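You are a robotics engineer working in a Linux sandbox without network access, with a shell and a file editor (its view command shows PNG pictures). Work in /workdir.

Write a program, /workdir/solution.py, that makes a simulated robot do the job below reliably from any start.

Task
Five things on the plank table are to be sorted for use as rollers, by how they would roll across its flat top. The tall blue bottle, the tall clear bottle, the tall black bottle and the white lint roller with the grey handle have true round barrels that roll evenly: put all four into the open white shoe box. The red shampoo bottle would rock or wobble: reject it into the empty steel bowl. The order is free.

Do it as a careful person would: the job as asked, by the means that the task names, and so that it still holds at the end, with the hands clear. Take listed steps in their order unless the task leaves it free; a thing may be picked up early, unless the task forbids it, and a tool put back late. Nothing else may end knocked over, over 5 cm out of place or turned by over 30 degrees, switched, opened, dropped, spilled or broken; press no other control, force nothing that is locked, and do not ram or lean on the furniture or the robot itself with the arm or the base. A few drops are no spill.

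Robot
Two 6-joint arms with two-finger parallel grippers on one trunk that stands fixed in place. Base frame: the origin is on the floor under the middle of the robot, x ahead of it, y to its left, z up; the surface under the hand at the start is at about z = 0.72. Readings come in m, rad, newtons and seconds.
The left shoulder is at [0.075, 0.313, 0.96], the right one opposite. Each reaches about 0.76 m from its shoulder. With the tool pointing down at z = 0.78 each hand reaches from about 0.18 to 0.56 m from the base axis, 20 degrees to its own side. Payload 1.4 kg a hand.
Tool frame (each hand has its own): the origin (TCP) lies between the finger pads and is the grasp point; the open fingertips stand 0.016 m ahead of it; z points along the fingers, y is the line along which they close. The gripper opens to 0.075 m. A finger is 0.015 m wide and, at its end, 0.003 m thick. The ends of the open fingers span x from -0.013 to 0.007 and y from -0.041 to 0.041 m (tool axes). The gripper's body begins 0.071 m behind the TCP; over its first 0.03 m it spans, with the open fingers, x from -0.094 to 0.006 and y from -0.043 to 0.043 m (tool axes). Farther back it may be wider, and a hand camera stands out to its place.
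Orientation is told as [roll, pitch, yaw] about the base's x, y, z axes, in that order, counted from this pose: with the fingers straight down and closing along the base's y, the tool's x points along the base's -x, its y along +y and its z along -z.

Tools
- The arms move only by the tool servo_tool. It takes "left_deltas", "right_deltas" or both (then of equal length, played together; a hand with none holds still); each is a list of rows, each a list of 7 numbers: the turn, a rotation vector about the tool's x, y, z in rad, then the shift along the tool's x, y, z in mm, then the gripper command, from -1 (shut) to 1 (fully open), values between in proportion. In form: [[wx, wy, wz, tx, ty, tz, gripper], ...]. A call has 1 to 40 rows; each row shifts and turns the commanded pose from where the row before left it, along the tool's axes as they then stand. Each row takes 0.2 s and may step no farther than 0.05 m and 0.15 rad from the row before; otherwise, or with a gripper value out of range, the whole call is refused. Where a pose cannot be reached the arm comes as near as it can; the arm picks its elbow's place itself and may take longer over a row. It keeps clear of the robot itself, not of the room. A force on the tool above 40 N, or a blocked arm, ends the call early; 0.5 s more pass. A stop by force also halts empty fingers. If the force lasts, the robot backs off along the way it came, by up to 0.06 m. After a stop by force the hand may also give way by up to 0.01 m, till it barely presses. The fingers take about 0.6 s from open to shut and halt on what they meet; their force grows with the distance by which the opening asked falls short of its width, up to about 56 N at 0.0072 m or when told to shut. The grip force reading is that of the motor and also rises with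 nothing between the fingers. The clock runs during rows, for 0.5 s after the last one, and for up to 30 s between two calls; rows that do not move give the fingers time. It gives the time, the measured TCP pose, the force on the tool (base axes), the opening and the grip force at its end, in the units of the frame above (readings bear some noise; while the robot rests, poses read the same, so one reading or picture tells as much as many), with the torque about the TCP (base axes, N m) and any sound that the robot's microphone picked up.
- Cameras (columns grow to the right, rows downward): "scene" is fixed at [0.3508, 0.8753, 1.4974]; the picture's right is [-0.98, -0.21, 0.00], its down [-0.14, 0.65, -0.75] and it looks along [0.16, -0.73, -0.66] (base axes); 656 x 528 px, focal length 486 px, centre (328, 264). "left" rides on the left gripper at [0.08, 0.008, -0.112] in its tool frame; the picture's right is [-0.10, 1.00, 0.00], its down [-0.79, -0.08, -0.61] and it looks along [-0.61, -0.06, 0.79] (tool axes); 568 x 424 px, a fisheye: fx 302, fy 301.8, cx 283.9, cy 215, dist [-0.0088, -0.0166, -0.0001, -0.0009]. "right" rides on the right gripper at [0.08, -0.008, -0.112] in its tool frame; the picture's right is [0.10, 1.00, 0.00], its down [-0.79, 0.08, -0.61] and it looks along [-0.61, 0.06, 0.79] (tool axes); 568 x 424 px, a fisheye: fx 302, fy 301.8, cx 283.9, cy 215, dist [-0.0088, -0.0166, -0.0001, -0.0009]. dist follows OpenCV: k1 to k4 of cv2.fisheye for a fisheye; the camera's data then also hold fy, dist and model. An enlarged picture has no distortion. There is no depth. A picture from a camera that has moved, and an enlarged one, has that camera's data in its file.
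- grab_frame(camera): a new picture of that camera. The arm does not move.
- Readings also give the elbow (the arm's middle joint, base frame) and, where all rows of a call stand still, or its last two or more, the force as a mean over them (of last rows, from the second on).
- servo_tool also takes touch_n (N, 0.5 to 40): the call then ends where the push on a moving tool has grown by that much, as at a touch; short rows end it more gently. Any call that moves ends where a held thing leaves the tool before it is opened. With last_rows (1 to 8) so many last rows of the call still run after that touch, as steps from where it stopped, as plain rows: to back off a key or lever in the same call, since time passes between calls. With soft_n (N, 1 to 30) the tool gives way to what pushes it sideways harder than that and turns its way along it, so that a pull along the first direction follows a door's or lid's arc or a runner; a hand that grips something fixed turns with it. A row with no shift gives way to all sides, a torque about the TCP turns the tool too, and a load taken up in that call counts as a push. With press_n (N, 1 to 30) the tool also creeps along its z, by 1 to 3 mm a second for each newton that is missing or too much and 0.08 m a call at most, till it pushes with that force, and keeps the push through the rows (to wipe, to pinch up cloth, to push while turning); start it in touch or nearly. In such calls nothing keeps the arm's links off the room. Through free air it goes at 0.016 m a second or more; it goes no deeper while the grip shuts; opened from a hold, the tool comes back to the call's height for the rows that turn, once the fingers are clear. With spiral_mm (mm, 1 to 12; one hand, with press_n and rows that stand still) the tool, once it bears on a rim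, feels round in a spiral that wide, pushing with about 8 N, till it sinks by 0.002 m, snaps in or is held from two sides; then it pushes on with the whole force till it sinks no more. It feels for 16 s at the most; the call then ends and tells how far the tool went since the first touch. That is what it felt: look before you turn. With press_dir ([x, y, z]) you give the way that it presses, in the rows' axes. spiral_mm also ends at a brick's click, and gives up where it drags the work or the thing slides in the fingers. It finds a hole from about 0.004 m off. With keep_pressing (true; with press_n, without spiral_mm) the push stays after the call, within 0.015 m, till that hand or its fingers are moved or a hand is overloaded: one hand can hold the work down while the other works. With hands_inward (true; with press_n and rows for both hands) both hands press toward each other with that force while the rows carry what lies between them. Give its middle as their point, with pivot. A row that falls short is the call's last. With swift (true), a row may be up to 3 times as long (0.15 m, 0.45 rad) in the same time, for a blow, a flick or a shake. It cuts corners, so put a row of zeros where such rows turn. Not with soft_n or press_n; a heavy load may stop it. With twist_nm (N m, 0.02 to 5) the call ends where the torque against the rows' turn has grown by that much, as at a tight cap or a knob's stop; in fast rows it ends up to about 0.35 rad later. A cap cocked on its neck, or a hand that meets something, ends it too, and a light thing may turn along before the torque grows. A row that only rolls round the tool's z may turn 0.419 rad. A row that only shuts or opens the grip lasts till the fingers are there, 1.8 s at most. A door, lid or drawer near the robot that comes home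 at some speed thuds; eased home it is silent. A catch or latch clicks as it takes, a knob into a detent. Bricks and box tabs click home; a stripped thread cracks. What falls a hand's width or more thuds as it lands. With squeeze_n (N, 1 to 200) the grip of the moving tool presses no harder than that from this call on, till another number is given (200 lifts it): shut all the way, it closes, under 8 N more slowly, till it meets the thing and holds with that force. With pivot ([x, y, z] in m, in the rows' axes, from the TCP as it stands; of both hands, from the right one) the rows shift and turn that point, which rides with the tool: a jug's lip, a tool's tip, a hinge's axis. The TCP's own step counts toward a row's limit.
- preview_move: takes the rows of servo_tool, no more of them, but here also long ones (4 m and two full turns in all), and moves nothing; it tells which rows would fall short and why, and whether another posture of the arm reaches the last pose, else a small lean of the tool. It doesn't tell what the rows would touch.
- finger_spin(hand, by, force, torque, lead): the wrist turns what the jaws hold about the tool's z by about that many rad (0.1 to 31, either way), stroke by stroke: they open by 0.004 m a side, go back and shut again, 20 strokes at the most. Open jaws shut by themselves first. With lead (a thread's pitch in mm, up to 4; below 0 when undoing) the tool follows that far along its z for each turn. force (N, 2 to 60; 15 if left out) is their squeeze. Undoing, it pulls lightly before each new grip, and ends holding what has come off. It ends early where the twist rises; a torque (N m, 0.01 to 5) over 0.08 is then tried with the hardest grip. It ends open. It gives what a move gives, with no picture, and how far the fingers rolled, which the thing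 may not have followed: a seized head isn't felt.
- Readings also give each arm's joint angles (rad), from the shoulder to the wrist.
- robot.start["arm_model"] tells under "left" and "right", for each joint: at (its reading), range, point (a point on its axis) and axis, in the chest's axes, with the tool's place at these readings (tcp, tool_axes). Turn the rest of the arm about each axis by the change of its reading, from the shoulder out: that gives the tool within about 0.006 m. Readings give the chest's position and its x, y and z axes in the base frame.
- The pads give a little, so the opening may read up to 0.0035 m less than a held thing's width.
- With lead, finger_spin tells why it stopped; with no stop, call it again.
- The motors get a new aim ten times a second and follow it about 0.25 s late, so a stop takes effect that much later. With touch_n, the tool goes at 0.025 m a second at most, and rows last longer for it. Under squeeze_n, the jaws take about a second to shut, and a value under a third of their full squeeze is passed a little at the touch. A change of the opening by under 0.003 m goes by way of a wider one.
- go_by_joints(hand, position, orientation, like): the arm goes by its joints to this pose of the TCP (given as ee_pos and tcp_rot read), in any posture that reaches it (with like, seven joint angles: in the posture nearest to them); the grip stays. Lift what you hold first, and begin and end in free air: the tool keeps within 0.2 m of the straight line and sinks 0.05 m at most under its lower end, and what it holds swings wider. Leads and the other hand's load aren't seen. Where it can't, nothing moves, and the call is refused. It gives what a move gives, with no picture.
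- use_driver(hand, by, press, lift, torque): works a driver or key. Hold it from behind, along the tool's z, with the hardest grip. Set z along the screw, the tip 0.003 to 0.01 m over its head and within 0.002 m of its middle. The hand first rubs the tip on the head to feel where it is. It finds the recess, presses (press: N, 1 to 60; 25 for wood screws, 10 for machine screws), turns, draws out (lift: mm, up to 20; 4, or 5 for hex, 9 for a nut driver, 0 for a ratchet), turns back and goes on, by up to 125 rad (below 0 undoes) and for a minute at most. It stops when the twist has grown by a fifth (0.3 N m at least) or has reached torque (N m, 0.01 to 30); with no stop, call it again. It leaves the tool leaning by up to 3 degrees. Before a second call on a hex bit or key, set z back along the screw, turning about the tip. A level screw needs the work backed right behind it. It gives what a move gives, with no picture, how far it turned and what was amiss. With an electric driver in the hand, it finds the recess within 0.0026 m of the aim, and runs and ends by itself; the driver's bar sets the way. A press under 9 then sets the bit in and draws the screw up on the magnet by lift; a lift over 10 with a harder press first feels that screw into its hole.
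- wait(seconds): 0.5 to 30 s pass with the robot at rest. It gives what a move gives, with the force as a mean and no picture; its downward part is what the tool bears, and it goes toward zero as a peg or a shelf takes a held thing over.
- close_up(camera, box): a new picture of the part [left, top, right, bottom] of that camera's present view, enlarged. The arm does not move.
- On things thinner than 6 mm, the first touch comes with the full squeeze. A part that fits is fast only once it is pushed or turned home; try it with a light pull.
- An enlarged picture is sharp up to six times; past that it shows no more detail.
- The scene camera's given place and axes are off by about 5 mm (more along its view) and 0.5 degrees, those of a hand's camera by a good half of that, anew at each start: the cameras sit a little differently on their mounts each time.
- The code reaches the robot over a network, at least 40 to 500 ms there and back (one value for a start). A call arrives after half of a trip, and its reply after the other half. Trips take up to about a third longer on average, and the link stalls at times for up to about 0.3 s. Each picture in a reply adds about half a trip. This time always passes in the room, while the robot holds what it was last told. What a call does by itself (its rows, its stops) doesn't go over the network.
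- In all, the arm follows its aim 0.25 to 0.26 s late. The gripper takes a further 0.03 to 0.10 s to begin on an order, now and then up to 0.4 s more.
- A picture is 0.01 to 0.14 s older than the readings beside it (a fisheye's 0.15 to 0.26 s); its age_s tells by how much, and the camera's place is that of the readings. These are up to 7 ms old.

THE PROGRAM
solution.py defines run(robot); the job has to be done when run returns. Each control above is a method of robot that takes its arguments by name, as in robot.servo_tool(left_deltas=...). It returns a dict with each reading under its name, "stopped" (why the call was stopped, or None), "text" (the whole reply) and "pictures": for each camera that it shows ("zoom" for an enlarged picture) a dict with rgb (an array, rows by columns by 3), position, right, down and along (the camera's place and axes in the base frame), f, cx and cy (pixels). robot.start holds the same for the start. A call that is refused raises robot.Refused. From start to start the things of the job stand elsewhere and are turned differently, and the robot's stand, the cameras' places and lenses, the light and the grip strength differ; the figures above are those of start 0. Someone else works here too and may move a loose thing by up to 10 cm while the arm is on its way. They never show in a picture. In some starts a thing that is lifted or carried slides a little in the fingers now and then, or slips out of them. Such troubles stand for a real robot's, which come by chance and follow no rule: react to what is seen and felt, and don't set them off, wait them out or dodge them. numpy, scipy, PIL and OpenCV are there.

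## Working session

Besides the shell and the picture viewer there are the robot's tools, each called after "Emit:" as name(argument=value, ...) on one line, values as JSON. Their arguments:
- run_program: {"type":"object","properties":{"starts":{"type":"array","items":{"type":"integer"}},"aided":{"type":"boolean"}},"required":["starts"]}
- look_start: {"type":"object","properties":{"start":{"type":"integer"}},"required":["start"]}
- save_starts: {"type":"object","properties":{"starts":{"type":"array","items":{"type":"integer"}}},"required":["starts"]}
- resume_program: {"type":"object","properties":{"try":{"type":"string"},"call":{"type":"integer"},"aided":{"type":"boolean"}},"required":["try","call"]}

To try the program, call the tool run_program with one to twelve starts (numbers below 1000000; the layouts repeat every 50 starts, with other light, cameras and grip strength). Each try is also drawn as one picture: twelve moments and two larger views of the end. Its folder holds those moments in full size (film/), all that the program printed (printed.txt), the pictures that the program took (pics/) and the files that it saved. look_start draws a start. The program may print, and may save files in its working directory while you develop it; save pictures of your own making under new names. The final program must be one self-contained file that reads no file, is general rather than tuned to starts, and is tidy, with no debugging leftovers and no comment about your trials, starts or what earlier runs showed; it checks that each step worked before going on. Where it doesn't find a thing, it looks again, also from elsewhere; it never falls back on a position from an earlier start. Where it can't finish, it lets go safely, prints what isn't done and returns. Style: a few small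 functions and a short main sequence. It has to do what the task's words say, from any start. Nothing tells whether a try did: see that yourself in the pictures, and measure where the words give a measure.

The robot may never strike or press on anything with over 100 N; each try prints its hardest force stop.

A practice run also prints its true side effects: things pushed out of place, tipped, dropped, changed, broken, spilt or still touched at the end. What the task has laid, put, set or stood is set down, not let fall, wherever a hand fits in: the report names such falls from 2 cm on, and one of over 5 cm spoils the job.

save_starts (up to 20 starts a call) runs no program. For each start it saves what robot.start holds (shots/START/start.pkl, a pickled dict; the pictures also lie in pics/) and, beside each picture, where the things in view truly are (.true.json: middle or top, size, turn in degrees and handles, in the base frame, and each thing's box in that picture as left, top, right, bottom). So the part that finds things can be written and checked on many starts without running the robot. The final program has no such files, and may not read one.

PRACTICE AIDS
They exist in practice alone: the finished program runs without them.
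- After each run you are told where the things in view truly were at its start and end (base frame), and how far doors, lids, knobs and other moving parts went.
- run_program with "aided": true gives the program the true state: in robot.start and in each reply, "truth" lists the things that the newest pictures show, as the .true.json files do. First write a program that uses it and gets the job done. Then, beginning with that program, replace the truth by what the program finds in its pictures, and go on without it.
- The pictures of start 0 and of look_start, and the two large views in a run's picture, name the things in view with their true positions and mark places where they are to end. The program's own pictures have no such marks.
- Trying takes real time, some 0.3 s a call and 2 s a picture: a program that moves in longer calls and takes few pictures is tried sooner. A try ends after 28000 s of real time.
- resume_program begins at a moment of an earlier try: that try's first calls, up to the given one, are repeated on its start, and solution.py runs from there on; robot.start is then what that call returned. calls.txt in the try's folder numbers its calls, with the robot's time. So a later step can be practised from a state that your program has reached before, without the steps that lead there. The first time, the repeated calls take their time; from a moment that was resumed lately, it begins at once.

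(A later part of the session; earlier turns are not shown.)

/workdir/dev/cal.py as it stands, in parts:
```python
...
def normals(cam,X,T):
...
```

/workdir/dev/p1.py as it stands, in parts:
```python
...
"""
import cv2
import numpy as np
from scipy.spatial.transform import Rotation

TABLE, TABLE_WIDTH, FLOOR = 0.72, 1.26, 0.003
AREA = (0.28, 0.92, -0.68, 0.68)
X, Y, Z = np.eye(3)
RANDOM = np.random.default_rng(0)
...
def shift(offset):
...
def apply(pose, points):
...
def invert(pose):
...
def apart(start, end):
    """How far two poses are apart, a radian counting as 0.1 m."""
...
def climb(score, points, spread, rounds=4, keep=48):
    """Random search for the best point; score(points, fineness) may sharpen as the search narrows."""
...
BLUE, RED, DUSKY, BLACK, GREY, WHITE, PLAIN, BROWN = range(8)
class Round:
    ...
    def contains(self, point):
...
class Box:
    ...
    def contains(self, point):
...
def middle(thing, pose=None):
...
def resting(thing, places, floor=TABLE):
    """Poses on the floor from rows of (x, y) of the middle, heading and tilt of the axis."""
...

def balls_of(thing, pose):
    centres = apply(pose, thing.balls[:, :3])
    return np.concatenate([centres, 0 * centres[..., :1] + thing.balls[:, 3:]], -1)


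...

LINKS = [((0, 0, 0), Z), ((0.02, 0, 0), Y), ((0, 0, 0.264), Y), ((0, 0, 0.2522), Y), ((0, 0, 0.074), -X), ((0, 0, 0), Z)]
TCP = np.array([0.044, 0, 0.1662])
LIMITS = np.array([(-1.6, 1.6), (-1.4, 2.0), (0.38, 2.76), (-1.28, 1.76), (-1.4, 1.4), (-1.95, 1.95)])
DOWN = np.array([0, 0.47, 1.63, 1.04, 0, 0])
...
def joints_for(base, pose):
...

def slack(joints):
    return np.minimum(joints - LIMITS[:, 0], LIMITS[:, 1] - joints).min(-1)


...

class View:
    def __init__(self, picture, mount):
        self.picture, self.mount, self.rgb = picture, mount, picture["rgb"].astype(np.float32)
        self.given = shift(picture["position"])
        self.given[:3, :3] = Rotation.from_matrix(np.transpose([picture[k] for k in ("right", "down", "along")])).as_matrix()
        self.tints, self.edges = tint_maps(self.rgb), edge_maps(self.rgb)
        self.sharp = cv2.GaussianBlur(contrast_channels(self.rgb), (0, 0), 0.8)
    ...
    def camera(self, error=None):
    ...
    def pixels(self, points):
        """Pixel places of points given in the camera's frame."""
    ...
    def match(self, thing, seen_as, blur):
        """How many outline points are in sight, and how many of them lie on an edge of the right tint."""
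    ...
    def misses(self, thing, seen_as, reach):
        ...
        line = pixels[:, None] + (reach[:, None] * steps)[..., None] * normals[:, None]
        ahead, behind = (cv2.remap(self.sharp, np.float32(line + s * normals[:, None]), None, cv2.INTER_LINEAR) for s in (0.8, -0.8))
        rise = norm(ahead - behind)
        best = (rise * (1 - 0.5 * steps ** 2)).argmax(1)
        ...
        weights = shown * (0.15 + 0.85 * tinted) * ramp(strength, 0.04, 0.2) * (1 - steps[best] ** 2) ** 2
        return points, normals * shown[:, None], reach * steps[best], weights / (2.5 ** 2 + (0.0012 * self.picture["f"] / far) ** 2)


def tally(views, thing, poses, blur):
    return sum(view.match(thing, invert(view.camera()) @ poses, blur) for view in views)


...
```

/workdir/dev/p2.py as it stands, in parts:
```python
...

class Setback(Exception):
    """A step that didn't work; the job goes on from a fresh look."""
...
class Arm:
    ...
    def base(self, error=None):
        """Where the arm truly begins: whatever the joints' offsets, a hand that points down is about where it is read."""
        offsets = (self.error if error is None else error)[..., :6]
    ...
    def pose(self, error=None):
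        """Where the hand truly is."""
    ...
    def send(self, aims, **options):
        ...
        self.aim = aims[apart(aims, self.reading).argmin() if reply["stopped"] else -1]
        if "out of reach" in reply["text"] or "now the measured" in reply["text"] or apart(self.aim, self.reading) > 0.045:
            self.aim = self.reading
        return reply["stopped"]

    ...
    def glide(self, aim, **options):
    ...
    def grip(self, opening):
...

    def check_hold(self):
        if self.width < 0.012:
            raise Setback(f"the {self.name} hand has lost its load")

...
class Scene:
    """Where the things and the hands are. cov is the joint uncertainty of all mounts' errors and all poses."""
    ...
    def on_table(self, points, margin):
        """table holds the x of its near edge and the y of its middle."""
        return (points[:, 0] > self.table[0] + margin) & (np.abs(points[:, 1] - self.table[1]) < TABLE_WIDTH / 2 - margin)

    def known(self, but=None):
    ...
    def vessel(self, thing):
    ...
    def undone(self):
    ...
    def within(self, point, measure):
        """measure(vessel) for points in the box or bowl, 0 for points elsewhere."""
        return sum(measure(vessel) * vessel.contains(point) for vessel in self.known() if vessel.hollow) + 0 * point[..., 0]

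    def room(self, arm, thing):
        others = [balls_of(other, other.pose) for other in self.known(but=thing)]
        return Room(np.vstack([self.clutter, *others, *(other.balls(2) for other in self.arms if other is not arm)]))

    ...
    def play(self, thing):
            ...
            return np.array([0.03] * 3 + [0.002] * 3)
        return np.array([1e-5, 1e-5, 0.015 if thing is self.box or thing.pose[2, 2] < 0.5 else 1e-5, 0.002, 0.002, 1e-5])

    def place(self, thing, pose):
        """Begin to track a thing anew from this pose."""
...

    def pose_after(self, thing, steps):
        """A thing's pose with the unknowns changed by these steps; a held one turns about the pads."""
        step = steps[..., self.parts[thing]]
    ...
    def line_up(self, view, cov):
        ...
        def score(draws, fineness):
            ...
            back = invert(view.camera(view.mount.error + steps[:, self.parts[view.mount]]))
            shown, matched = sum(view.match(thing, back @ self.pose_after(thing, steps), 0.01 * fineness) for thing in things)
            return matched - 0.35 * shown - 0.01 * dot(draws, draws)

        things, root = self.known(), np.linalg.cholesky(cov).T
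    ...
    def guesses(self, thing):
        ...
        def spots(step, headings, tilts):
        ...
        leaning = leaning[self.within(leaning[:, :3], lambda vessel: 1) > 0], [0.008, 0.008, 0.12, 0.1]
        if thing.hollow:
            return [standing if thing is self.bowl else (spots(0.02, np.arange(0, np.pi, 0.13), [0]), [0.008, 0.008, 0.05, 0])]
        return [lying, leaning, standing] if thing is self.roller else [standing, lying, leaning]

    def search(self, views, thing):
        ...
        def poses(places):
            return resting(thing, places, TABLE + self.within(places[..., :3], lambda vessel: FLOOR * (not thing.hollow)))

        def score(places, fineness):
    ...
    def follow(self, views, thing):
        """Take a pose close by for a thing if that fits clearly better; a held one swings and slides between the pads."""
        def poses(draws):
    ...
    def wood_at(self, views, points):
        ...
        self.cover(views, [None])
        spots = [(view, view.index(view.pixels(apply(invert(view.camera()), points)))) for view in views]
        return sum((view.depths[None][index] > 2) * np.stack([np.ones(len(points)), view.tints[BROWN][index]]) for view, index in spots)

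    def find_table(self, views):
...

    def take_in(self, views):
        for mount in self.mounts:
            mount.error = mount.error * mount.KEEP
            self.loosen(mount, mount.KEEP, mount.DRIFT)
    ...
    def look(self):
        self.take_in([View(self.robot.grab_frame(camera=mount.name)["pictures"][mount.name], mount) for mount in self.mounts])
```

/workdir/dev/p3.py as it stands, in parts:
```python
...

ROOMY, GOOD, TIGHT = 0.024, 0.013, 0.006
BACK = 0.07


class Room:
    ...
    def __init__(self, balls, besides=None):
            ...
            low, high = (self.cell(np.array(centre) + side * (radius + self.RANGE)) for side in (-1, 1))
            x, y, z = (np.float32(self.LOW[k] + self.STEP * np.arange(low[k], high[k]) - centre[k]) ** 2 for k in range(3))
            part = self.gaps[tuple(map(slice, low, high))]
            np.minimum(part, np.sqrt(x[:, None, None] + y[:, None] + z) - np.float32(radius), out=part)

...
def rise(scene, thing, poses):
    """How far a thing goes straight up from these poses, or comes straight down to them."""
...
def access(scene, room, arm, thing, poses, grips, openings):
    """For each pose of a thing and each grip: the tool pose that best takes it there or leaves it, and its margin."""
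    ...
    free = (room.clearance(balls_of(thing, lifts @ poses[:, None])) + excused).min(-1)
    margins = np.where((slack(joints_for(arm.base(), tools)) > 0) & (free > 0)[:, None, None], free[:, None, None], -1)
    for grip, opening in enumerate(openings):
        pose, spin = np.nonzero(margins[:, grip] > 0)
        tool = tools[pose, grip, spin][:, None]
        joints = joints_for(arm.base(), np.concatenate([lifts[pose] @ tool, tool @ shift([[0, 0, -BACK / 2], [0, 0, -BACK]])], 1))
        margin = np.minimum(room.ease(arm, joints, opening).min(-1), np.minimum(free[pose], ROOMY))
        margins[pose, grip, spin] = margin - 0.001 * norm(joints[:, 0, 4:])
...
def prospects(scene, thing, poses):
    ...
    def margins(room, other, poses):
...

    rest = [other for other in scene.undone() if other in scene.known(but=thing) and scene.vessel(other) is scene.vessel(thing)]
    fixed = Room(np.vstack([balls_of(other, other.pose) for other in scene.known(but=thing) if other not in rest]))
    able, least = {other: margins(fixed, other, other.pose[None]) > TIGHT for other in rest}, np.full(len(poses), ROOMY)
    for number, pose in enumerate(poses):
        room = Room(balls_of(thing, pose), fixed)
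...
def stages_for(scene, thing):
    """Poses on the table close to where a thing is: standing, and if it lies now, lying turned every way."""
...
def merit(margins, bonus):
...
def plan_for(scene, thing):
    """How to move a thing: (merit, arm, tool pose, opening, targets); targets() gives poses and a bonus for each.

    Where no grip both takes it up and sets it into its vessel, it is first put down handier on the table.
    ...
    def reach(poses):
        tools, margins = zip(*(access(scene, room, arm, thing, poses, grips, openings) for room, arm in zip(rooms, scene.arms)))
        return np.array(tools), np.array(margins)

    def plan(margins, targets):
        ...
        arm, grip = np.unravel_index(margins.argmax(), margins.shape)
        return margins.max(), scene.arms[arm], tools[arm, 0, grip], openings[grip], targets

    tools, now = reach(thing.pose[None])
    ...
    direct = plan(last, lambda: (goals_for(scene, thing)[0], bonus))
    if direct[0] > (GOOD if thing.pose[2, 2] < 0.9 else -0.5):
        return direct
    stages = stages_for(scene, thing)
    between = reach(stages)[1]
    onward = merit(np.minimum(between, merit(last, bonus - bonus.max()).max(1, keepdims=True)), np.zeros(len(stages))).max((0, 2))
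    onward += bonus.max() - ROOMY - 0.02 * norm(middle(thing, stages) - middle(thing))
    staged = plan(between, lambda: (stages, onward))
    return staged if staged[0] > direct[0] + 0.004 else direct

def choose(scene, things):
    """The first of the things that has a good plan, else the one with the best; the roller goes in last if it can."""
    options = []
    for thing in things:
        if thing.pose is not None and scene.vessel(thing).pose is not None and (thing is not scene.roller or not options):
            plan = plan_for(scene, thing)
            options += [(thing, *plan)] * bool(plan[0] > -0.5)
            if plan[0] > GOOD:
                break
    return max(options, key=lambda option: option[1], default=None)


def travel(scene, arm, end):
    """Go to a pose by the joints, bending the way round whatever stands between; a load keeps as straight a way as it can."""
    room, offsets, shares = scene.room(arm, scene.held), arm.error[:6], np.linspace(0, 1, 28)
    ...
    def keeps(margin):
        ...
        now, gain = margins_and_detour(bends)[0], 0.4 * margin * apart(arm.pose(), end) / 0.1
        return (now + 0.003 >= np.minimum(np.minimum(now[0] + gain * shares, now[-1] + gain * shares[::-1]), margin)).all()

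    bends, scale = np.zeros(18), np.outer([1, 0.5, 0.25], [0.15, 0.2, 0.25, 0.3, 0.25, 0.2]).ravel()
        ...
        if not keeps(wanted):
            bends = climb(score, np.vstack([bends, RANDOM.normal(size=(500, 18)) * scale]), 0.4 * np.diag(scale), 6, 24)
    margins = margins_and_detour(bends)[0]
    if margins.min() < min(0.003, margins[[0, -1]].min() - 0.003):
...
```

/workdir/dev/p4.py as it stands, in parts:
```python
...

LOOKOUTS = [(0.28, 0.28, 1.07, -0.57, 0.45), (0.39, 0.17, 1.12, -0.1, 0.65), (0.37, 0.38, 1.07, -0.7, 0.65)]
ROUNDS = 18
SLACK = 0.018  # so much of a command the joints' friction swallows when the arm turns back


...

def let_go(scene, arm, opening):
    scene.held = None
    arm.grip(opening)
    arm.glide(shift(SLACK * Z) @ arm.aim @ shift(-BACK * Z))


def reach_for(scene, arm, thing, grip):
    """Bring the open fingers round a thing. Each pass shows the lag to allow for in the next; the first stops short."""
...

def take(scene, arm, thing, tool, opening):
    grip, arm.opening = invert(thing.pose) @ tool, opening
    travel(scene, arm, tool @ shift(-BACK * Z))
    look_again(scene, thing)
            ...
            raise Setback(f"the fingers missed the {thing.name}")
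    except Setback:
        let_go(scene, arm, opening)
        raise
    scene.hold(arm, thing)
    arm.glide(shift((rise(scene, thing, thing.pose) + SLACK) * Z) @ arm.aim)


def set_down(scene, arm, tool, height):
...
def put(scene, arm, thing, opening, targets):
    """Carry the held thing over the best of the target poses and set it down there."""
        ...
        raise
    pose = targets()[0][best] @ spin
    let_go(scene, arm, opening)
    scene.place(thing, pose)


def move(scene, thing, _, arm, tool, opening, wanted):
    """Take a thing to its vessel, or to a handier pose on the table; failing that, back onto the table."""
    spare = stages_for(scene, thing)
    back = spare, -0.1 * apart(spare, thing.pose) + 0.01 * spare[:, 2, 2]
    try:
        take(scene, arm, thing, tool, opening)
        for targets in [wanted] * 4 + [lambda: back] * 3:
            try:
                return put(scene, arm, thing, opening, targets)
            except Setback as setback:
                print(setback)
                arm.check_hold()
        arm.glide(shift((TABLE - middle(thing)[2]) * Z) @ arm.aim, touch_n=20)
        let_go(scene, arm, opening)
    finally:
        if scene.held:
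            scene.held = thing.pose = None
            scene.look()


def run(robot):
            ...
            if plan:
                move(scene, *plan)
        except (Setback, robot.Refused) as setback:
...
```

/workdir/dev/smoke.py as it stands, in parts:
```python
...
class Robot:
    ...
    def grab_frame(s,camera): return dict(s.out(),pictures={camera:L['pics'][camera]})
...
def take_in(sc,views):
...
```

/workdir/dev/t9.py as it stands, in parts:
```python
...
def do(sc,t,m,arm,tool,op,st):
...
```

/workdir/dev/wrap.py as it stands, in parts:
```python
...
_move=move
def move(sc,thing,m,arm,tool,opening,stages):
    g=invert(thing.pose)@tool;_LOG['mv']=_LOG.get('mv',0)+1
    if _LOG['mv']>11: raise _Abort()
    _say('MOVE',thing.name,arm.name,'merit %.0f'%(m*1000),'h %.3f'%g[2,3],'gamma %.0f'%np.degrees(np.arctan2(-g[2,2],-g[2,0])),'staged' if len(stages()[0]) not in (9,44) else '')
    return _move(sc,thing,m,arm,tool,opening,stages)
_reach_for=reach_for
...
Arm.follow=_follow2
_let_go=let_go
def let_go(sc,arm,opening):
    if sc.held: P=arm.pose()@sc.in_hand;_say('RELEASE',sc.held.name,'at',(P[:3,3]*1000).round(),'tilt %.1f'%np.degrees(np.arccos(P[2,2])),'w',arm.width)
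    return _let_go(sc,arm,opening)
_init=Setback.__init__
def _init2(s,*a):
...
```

```bash
cd /workdir/dev; cat > ed1.py <<'EOF'
def sub(f,pairs):
    s=open(f).read()
    for a,b in pairs:
        assert s.count(a)==1,(f,a,s.count(a))
        s=s.replace(a,b)
    open(f,'w').write(s)
sub('p1.py',[
('import cv2\nimport numpy as np','from collections import namedtuple\n\nimport cv2\nimport numpy as np'),
('''TABLE, TABLE_WIDTH, FLOOR = 0.72, 1.26, 0.003
AREA = (0.28, 0.92, -0.68, 0.68)
''','''TABLE, TABLE_WIDTH = 0.72, 1.26
FLOOR = 0.003  # the thickness of the box's and the bowl's floor
AREA = (0.28, 0.92, -0.68, 0.68)  # the ranges of x and y in which things are looked for
'''),
('''LINKS = [((0, 0, 0), Z), ((0.02, 0, 0), Y), ((0, 0, 0.264), Y), ((0, 0, 0.2522), Y), ((0, 0, 0.074), -X), ((0, 0, 0), Z)]
''','''LINKS = [((0, 0, 0), Z), ((0.02, 0, 0), Y), ((0, 0, 0.264), Y),
         ((0, 0, 0.2522), Y), ((0, 0, 0.074), -X), ((0, 0, 0), Z)]
'''),
('''def balls_of(thing, pose):
''','''def balls_of(thing, pose):
    """The thing's bulk as balls (x, y, z, radius)."""
'''),
('''def slack(joints):
''','''def slack(joints):
    """The least angle by which a joint is clear of its limits."""
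'''),
('''class View:
    def __init__(self, picture, mount):
''','''class View:
    """One picture, and how well a thing's outline fits it."""

    def __init__(self, picture, mount):
'''),
('''        self.given[:3, :3] = Rotation.from_matrix(np.transpose([picture[k] for k in ("right", "down", "along")])).as_matrix()
''','''        axes = np.transpose([picture["right"], picture["down"], picture["along"]])
        self.given[:3, :3] = Rotation.from_matrix(axes).as_matrix()
'''),
('''        ahead, behind = (cv2.remap(self.sharp, np.float32(line + s * normals[:, None]), None, cv2.INTER_LINEAR) for s in (0.8, -0.8))
''','''        ahead, behind = (cv2.remap(self.sharp, np.float32(line + side * normals[:, None]), None, cv2.INTER_LINEAR)
                         for side in (0.8, -0.8))
'''),
('''        return points, normals * shown[:, None], reach * steps[best], weights / (2.5 ** 2 + (0.0012 * self.picture["f"] / far) ** 2)
''','''        variance = 2.5 ** 2 + (0.0012 * self.picture["f"] / far) ** 2
        return points, normals * shown[:, None], reach * steps[best], weights / variance
'''),
('''def tally(views, thing, poses, blur):
''','''def tally(views, thing, poses, blur):
    """The shares of the outline that are in sight and that fit, summed over the views."""
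'''),
])
sub('p2.py',[
('''"""Where the arm truly begins: whatever the joints' offsets, a hand that points down is about where it is read."""''',
 '''"""Where the arm truly begins: whatever the joints' offsets, a hand that points down is about as read."""'''),
('''        if "out of reach" in reply["text"] or "now the measured" in reply["text"] or apart(self.aim, self.reading) > 0.045:
            self.aim = self.reading
''','''        reset = "out of reach" in reply["text"] or "now the measured" in reply["text"]
        if reset or apart(self.aim, self.reading) > 0.045:
            self.aim = self.reading
'''),
('''    def check_hold(self):
        if self.width < 0.012:
''','''    def is_empty(self):
        return self.width < 0.012

    def check_hold(self):
        if self.is_empty():
'''),
('''        """table holds the x of its near edge and the y of its middle."""
        return (points[:, 0] > self.table[0] + margin) & (np.abs(points[:, 1] - self.table[1]) < TABLE_WIDTH / 2 - margin)
''','''        near_edge, middle_line = self.table
        return (points[:, 0] > near_edge + margin) & (np.abs(points[:, 1] - middle_line) < TABLE_WIDTH / 2 - margin)
'''),
('''        return sum(measure(vessel) * vessel.contains(point) for vessel in self.known() if vessel.hollow) + 0 * point[..., 0]
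''','''        vessels = [thing for thing in self.known() if thing.hollow]
        return sum((measure(vessel) * vessel.contains(point) for vessel in vessels), np.zeros(point.shape[:-1]))
'''),
('''    def room(self, arm, thing):
''','''    def room(self, arm, thing):
        """The room left to an arm that handles this thing."""
'''),
('''        return np.array([1e-5, 1e-5, 0.015 if thing is self.box or thing.pose[2, 2] < 0.5 else 1e-5, 0.002, 0.002, 1e-5])
''','''        heading = 0.015 if thing is self.box or thing.pose[2, 2] < 0.5 else 1e-5
        return np.array([1e-5, 1e-5, heading, 0.002, 0.002, 1e-5])
'''),
('''            shown, matched = sum(view.match(thing, back @ self.pose_after(thing, steps), 0.01 * fineness) for thing in things)
''','''            shown, matched = sum(view.match(thing, back @ self.pose_after(thing, steps), 0.01 * fineness)
                                 for thing in things)
'''),
('''        if thing.hollow:
            return [standing if thing is self.bowl else (spots(0.02, np.arange(0, np.pi, 0.13), [0]), [0.008, 0.008, 0.05, 0])]
''','''        turned = spots(0.02, np.arange(0, np.pi, 0.13), [0]), [0.008, 0.008, 0.05, 0]
        if thing.hollow:
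            return [standing if thing is self.bowl else turned]
'''),
('''            return resting(thing, places, TABLE + self.within(places[..., :3], lambda vessel: FLOOR * (not thing.hollow)))
''','''            floor = self.within(places[..., :3], lambda vessel: 0 if thing.hollow else FLOOR)
            return resting(thing, places, TABLE + floor)
'''),
('''"""Take a pose close by for a thing if that fits clearly better; a held one swings and slides between the pads."""''',
 '''"""Take a pose close by for a thing if that fits clearly better; a held one swings and slides in the pads."""'''),
('''        spots = [(view, view.index(view.pixels(apply(invert(view.camera()), points)))) for view in views]
        return sum((view.depths[None][index] > 2) * np.stack([np.ones(len(points)), view.tints[BROWN][index]]) for view, index in spots)
''','''        counts = np.zeros((2, len(points)))
        for view in views:
            index = view.index(view.pixels(apply(invert(view.camera()), points)))
            counts += (view.depths[None][index] > 2) * np.stack([np.ones(len(points)), view.tints[BROWN][index]])
        return counts
'''),
('''    def take_in(self, views):
''','''    def take_in(self, views):
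        """Bring all that is known up to date with these views."""
'''),
('''        self.take_in([View(self.robot.grab_frame(camera=mount.name)["pictures"][mount.name], mount) for mount in self.mounts])
''','''        self.take_in([View(self.robot.grab_frame(camera=mount.name)["pictures"][mount.name], mount)
                      for mount in self.mounts])
'''),
])
sub('p3.py',[
('''ROOMY, GOOD, TIGHT = 0.024, 0.013, 0.006
BACK = 0.07
''','''ROOMY, GOOD, TIGHT = 0.024, 0.013, 0.006  # margins to other things
BACK = 0.07  # from so far behind a grip the hand comes in straight
Plan = namedtuple("Plan", "merit thing arm tool opening targets")
'''),
('''            x, y, z = (np.float32(self.LOW[k] + self.STEP * np.arange(low[k], high[k]) - centre[k]) ** 2 for k in range(3))
''','''            x, y, z = (np.float32(self.LOW[k] + self.STEP * np.arange(low[k], high[k]) - centre[k]) ** 2
                       for k in range(3))
'''),
('''    margins = np.where((slack(joints_for(arm.base(), tools)) > 0) & (free > 0)[:, None, None], free[:, None, None], -1)
''','''    margins = np.where(slack(joints_for(arm.base(), tools)) > 0, np.where(free > 0, free, -1)[:, None, None], -1)
'''),
('''        joints = joints_for(arm.base(), np.concatenate([lifts[pose] @ tool, tool @ shift([[0, 0, -BACK / 2], [0, 0, -BACK]])], 1))
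''','''        way = np.concatenate([lifts[pose] @ tool, tool @ shift([-BACK / 2 * Z, -BACK * Z])], 1)
        joints = joints_for(arm.base(), way)
'''),
('''    rest = [other for other in scene.undone() if other in scene.known(but=thing) and scene.vessel(other) is scene.vessel(thing)]
''','''    rest = [other for other in scene.undone()
            if other in scene.known(but=thing) and scene.vessel(other) is scene.vessel(thing)]
'''),
('''    able, least = {other: margins(fixed, other, other.pose[None]) > TIGHT for other in rest}, np.full(len(poses), ROOMY)
''','''    able = {other: margins(fixed, other, other.pose[None]) > TIGHT for other in rest}
    least = np.full(len(poses), ROOMY)
'''),
('''    """How to move a thing: (merit, arm, tool pose, opening, targets); targets() gives poses and a bonus for each.
''','''    """How to move a thing. The plan's targets() gives the poses to bring it to and a bonus for each.
'''),
('''        tools, margins = zip(*(access(scene, room, arm, thing, poses, grips, openings) for room, arm in zip(rooms, scene.arms)))
''','''        tools, margins = zip(*(access(scene, room, arm, thing, poses, grips, openings)
                               for room, arm in zip(rooms, scene.arms)))
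'''),
('''        return margins.max(), scene.arms[arm], tools[arm, 0, grip], openings[grip], targets
''','''        return Plan(margins.max(), thing, scene.arms[arm], tools[arm, 0, grip], openings[grip], targets)
'''),
('''    if direct[0] > (GOOD''','''    if direct.merit > (GOOD'''),
('''    between = reach(stages)[1]
    onward = merit(np.minimum(between, merit(last, bonus - bonus.max()).max(1, keepdims=True)), np.zeros(len(stages))).max((0, 2))
''','''    between, finish = reach(stages)[1], merit(last, bonus - bonus.max()).max(1, keepdims=True)
    onward = merit(np.minimum(between, finish), np.zeros(len(stages))).max((0, 2))
'''),
('''staged[0] > direct[0] + 0.004''','''staged.merit > direct.merit + 0.004'''),
('''    """The first of the things that has a good plan, else the one with the best; the roller goes in last if it can."""
    options = []
    for thing in things:
        if thing.pose is not None and scene.vessel(thing).pose is not None and (thing is not scene.roller or not options):
            plan = plan_for(scene, thing)
            options += [(thing, *plan)] * bool(plan[0] > -0.5)
            if plan[0] > GOOD:
                break
    return max(options, key=lambda option: option[1], default=None)
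''','''    """The first good plan for one of the things, else the best one; the roller goes in last if it can."""
    plans = []
    for thing in things:
        if thing.pose is None or scene.vessel(thing).pose is None or thing is scene.roller and plans:
            continue
        plan = plan_for(scene, thing)
        if plan.merit > GOOD:
            return plan
        if plan.merit > -0.5:
            plans.append(plan)
    return max(plans, key=lambda plan: plan.merit, default=None)
'''),
('''"""Go to a pose by the joints, bending the way round whatever stands between; a load keeps as straight a way as it can."""''',
 '''"""Go to a pose by the joints, bending the way round whatever stands between; a load goes low and straight."""'''),
('''        return (now + 0.003 >= np.minimum(np.minimum(now[0] + gain * shares, now[-1] + gain * shares[::-1]), margin)).all()
''','''        near_ends = np.minimum(now[0] + gain * shares, now[-1] + gain * shares[::-1])
        return (now + 0.003 >= np.minimum(near_ends, margin)).all()
'''),
('''            bends = climb(score, np.vstack([bends, RANDOM.normal(size=(500, 18)) * scale]), 0.4 * np.diag(scale), 6, 24)
''','''            tried = np.vstack([bends, RANDOM.normal(size=(500, 18)) * scale])
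            bends = climb(score, tried, 0.4 * np.diag(scale), 6, 24)
'''),
])
sub('p4.py',[
('''LOOKOUTS = [''','''# The left hand's x, y, z, heading and lean when it looks over the table; the right one mirrors it.
LOOKOUTS = ['''),
('''def take(scene, arm, thing, tool, opening):
''','''def take(scene, arm, thing, tool, opening):
    """Grip a thing with the tool at this pose, and lift it."""
'''),
('''    arm.glide(shift((rise(scene, thing, thing.pose) + SLACK) * Z) @ arm.aim)
''','''    arm.glide(shift((rise(scene, thing, thing.pose) + SLACK) * Z) @ arm.aim)
    arm.check_hold()
'''),
('''def move(scene, thing, _, arm, tool, opening, wanted):
    """Take a thing to its vessel, or to a handier pose on the table; failing that, back onto the table."""
    spare = stages_for(scene, thing)
    back = spare, -0.1 * apart(spare, thing.pose) + 0.01 * spare[:, 2, 2]
    try:
        take(scene, arm, thing, tool, opening)
        for targets in [wanted] * 4 + [lambda: back] * 3:
            try:
                return put(scene, arm, thing, opening, targets)
            except Setback as setback:
                print(setback)
                arm.check_hold()
        arm.glide(shift((TABLE - middle(thing)[2]) * Z) @ arm.aim, touch_n=20)
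        let_go(scene, arm, opening)
    finally:
        if scene.held:
            scene.held = thing.pose = None
            scene.look()
''','''def abandon(scene, arm, thing, opening):
    """Lower what is still in the fingers till it touches and let go; then look for the thing afresh."""
    scene.held = thing.pose = None
    if not arm.is_empty():
        height = middle(thing, arm.pose() @ scene.in_hand)[2] - TABLE
        arm.glide(shift(-height * Z) @ arm.aim, touch_n=20)
        let_go(scene, arm, opening)
    scene.look()


def move(scene, plan):
    """Take a thing to its vessel, or to a handier pose on the table; failing that, back onto the table."""
    _, thing, arm, tool, opening, wanted = plan
    spare = stages_for(scene, thing)
    back = spare, -0.1 * apart(spare, thing.pose) + 0.01 * spare[:, 2, 2]
    try:
        take(scene, arm, thing, tool, opening)
        for targets in [wanted] * 4 + [lambda: back] * 3:
            try:
                return put(scene, arm, thing, opening, targets)
            except Setback as setback:
                print(setback)
                arm.check_hold()
    finally:
        if scene.held:
            abandon(scene, arm, thing, opening)
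'''),
('move(scene, *plan)','move(scene, plan)'),
])
sub('wrap.py',[('def move(sc,thing,m,arm,tool,opening,stages):\n','def move(sc,plan):\n    m,thing,arm,tool,opening,stages=plan\n'),('return _move(sc,thing,m,arm,tool,opening,stages)','return _move(sc,plan)')])
EOF
python3 ed1.py && awk 'length>120{print FILENAME":"FNR": "length}' p1.py p2.py p3.py p4.py; python3 mk.py; export OMP_NUM_THREADS=1; time python3 smoke.py; cat t9.py
```

```text
  0.0 TRAVEL go_to_lookout l 4 6 8 11 14 17 20 23 25 28 30 min 4
  8.4 MOVE red shampoo bottle right merit 24 h 0.138 gamma 55 
 29.2 RELEASE red shampoo bottle at [ 513. -364.  722.] tilt 0.0 w 0.027999999999999997
 33.8 MOVE clear bottle left merit 23 h 0.187 gamma 25 
 57.8 RELEASE clear bottle at [651.  12. 722.] tilt 0.0 w 0.03
 64.0 MOVE black bottle left merit 21 h 0.207 gamma 25 
 93.6 RELEASE black bottle at [651.  97. 722.] tilt 0.0 w 0.03
 99.4 MOVE blue bottle left merit 18 h 0.227 gamma 25 
124.2 RELEASE blue bottle at [682. 181. 722.] tilt 0.0 w 0.03
129.8 MOVE lint roller left merit 14 h 0.062 gamma -5 staged
153.8 RELEASE lint roller at [559. 351. 748.] tilt 90.0 w 0.048999999999999995
162.0 MOVE lint roller left merit 16 h 0.175 gamma 10 
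197.2 RELEASE lint roller at [617. 207. 722.] tilt 0.0 w 0.025803646112930963
203.4 END real 71s cpu 71s
All five things are sorted.
from util import *
from build import build;build()
import sol as S
def park(side): return S.shift([.28,.28*side,1.07])@S.turn(S.Z,.14-.57*side)@S.turn(S.Y,np.pi-.45)
def setup(s):
    d=pickle.load(open(f'/workdir/shots/{s}/start.pkl','rb'));T=truth_of(s)
    sc=S.Scene(Fake(d))
    for a in sc.arms: a.reading=park(a.side)
    for t in sc.things: t.pose=true_pose(S,t,T[NAMES.get(t.name,t.name)])
    b=sc.box.pose[:3,3];sc.table=(b[0]-.26,b[1]-.045)
    sc.clutter=np.array([[b[0]+.043,b[1]+.42,z,.045] for z in(.76,.8,.84)]+[[b[0]+.09+dx,b[1]-.35+dy,.76,.025] for dx in np.arange(-.04,.05,.02) for dy in np.arange(-.07,.08,.02)])
    return sc
def do(sc,t,m,arm,tool,op,st):
    grip=S.invert(t.pose)@tool
    goals,bonus=st();st=None if len(goals) in(9,44) else 1
    tools,mm=S.access(sc,sc.room(arm,t),arm,t,goals,grip[None],[op])
    k=S.merit(mm,bonus).argmax();t.pose=goals[k]
    g=np.degrees(np.arctan2(-grip[2,2],-grip[2,0]))%360
    return '%s %s g%d %2d/%2d%s'%(t.name[:3],arm.name[0],round(g if g<300 else g-360),m*1000,mm[k,0]*1000,'' if st is None else ' T%d'%t.pose[2,2].round())
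def play(sc):
    out=[]
    for k in range(10):
        left=sc.undone()
        if not left: break
        try: out.append(do(sc,*S.choose(sc,left)))
        except (S.Setback,TypeError) as e: out.append('FAIL');break
    return ' | '.join(out)
if __name__=='__main__':
  for s in eval(sys.argv[1]):
    t0=time.time();o=play(setup(s))
    print('%2d %2ds'%(s,time.time()-t0),o,flush=True)
real	1m11.818s
user	1m6.397s
sys	0m5.042s
```

```bash
cd /workdir/dev; cat > ed2.py <<'EOF'
exec(open('ed1.py').read().split("sub('p1.py'")[0])
sub('p2.py',[('''    def is_empty(self):
''','''    def let_go(self, opening):
        self.grip(opening)
        self.glide(shift(SLACK * Z) @ self.aim @ shift(-BACK * Z))

    def is_empty(self):
'''),
('''class Setback(Exception):''','''BACK = 0.07  # from so far behind a grip the hand comes in straight
SLACK = 0.018  # so much of a command the joints' friction swallows when the arm turns back


class Setback(Exception):'''),
('''    def pose_after(self, thing, steps):
''','''    def release(self, pose):
        thing, self.held = self.held, None
        self.place(thing, pose)

    def pose_after(self, thing, steps):
'''),
])
sub('p3.py',[('BACK = 0.07  # from so far behind a grip the hand comes in straight\n','')])
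sub('p4.py',[
("SLACK = 0.018  # so much of a command the joints' friction swallows when the arm turns back\n",''),
('''def let_go(scene, arm, opening):
    scene.held = None
    arm.grip(opening)
    arm.glide(shift(SLACK * Z) @ arm.aim @ shift(-BACK * Z))


''',''),
('''    except Setback:
        let_go(scene, arm, opening)
''','''    except Setback:
        arm.let_go(opening)
'''),
('''    pose = targets()[0][best] @ spin
    let_go(scene, arm, opening)
    scene.place(thing, pose)
''','''    scene.release(targets()[0][best] @ spin)
    arm.let_go(opening)
'''),
('''        let_go(scene, arm, opening)
    scene.look()''','''        arm.let_go(opening)
    scene.look()'''),
('''                print(setback)
                arm.check_hold()
''','''                if not scene.held or arm.is_empty():
                    raise
                print(setback)
'''),
])
sub('wrap.py',[('''_let_go=let_go
def let_go(sc,arm,opening):
    if sc.held: P=arm.pose()@sc.in_hand;_say('RELEASE',sc.held.name,'at',(P[:3,3]*1000).round(),'tilt %.1f'%np.degrees(np.arccos(P[2,2])),'w',arm.width)
    return _let_go(sc,arm,opening)
''','''_release=Scene.release
def _release2(sc,pose):
    arm=sc.holder;P=arm.pose()@sc.in_hand;_say('RELEASE',sc.held.name,'at',(P[:3,3]*1000).round(),'tilt %.1f'%np.degrees(np.arccos(P[2,2])),'w',arm.width)
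    return _release(sc,pose)
Scene.release=_release2
''')])
sub('t9.py',[('def do(sc,t,m,arm','def do(sc,m,t,arm')])
EOF
python3 ed2.py; python3 mk.py; export OMP_NUM_THREADS=1; time python3 smoke.py; ls ../runs | sed 's/.*start//' | awk '{print $1%50}' | sort -n | uniq -c | awk '{printf "%s:%s ",$2,$1}'; ls ../runs
```

```text
  0.0 TRAVEL go_to_lookout l 4 6 8 11 14 17 20 23 25 28 30 min 4
  8.4 MOVE red shampoo bottle right merit 24 h 0.138 gamma 55 
 29.2 RELEASE red shampoo bottle at [ 513. -364.  722.] tilt 0.0 w 0.027999999999999997
 33.8 MOVE clear bottle left merit 23 h 0.187 gamma 25 
 57.8 RELEASE clear bottle at [651.  12. 722.] tilt 0.0 w 0.03
 64.0 MOVE black bottle left merit 21 h 0.207 gamma 25 
 93.6 RELEASE black bottle at [651.  97. 722.] tilt 0.0 w 0.03
 99.4 MOVE blue bottle left merit 18 h 0.227 gamma 25 
124.2 RELEASE blue bottle at [682. 181. 722.] tilt 0.0 w 0.03
129.8 MOVE lint roller left merit 14 h 0.062 gamma -5 staged
153.8 RELEASE lint roller at [559. 351. 748.] tilt 90.0 w 0.048999999999999995
162.0 MOVE lint roller left merit 16 h 0.175 gamma 10 
197.2 RELEASE lint roller at [617. 207. 722.] tilt 0.0 w 0.025803646112930963
203.4 END real 72s cpu 72s
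All five things are sorted.
0:3 1:2 2:3 3:3 4:2 5:3 6:3 7:3 8:3 9:3 10:4 11:3 12:2 13:3 14:1 15:1 16:3 17:1 18:2 19:4 20:1 21:1 22:2 23:1 24:2 25:4 27:2 28:1 003_start13
004_start16
004_start22
005_start10
005_start13
006_start10
007_start10
007_start2
007_start4
008_start1
008_start11
008_start15
008_start16
008_start19
008_start21
008_start22
008_start23
008_start24
008_start25
009_start12
009_start14
009_start17
009_start18
009_start20
009_start3
009_start5
009_start50
009_start6
009_start7
009_start8
009_start9
010_start0
010_start11
010_start2
010_start25
010_start27
010_start8
011_start27
012_start0
012_start11
012_start2
012_start25
012_start4
012_start8
013_start1
013_start13
013_start16
013_start18
013_start19
013_start24
013_start25
013_start28
014_start53
014_start55
014_start56
014_start57
014_start59
014_start60
014_start62
014_start69
016_start3
016_start5
016_start6
016_start69
016_start7
016_start9
real	1m12.012s
user	1m5.752s
sys	0m5.899s
```

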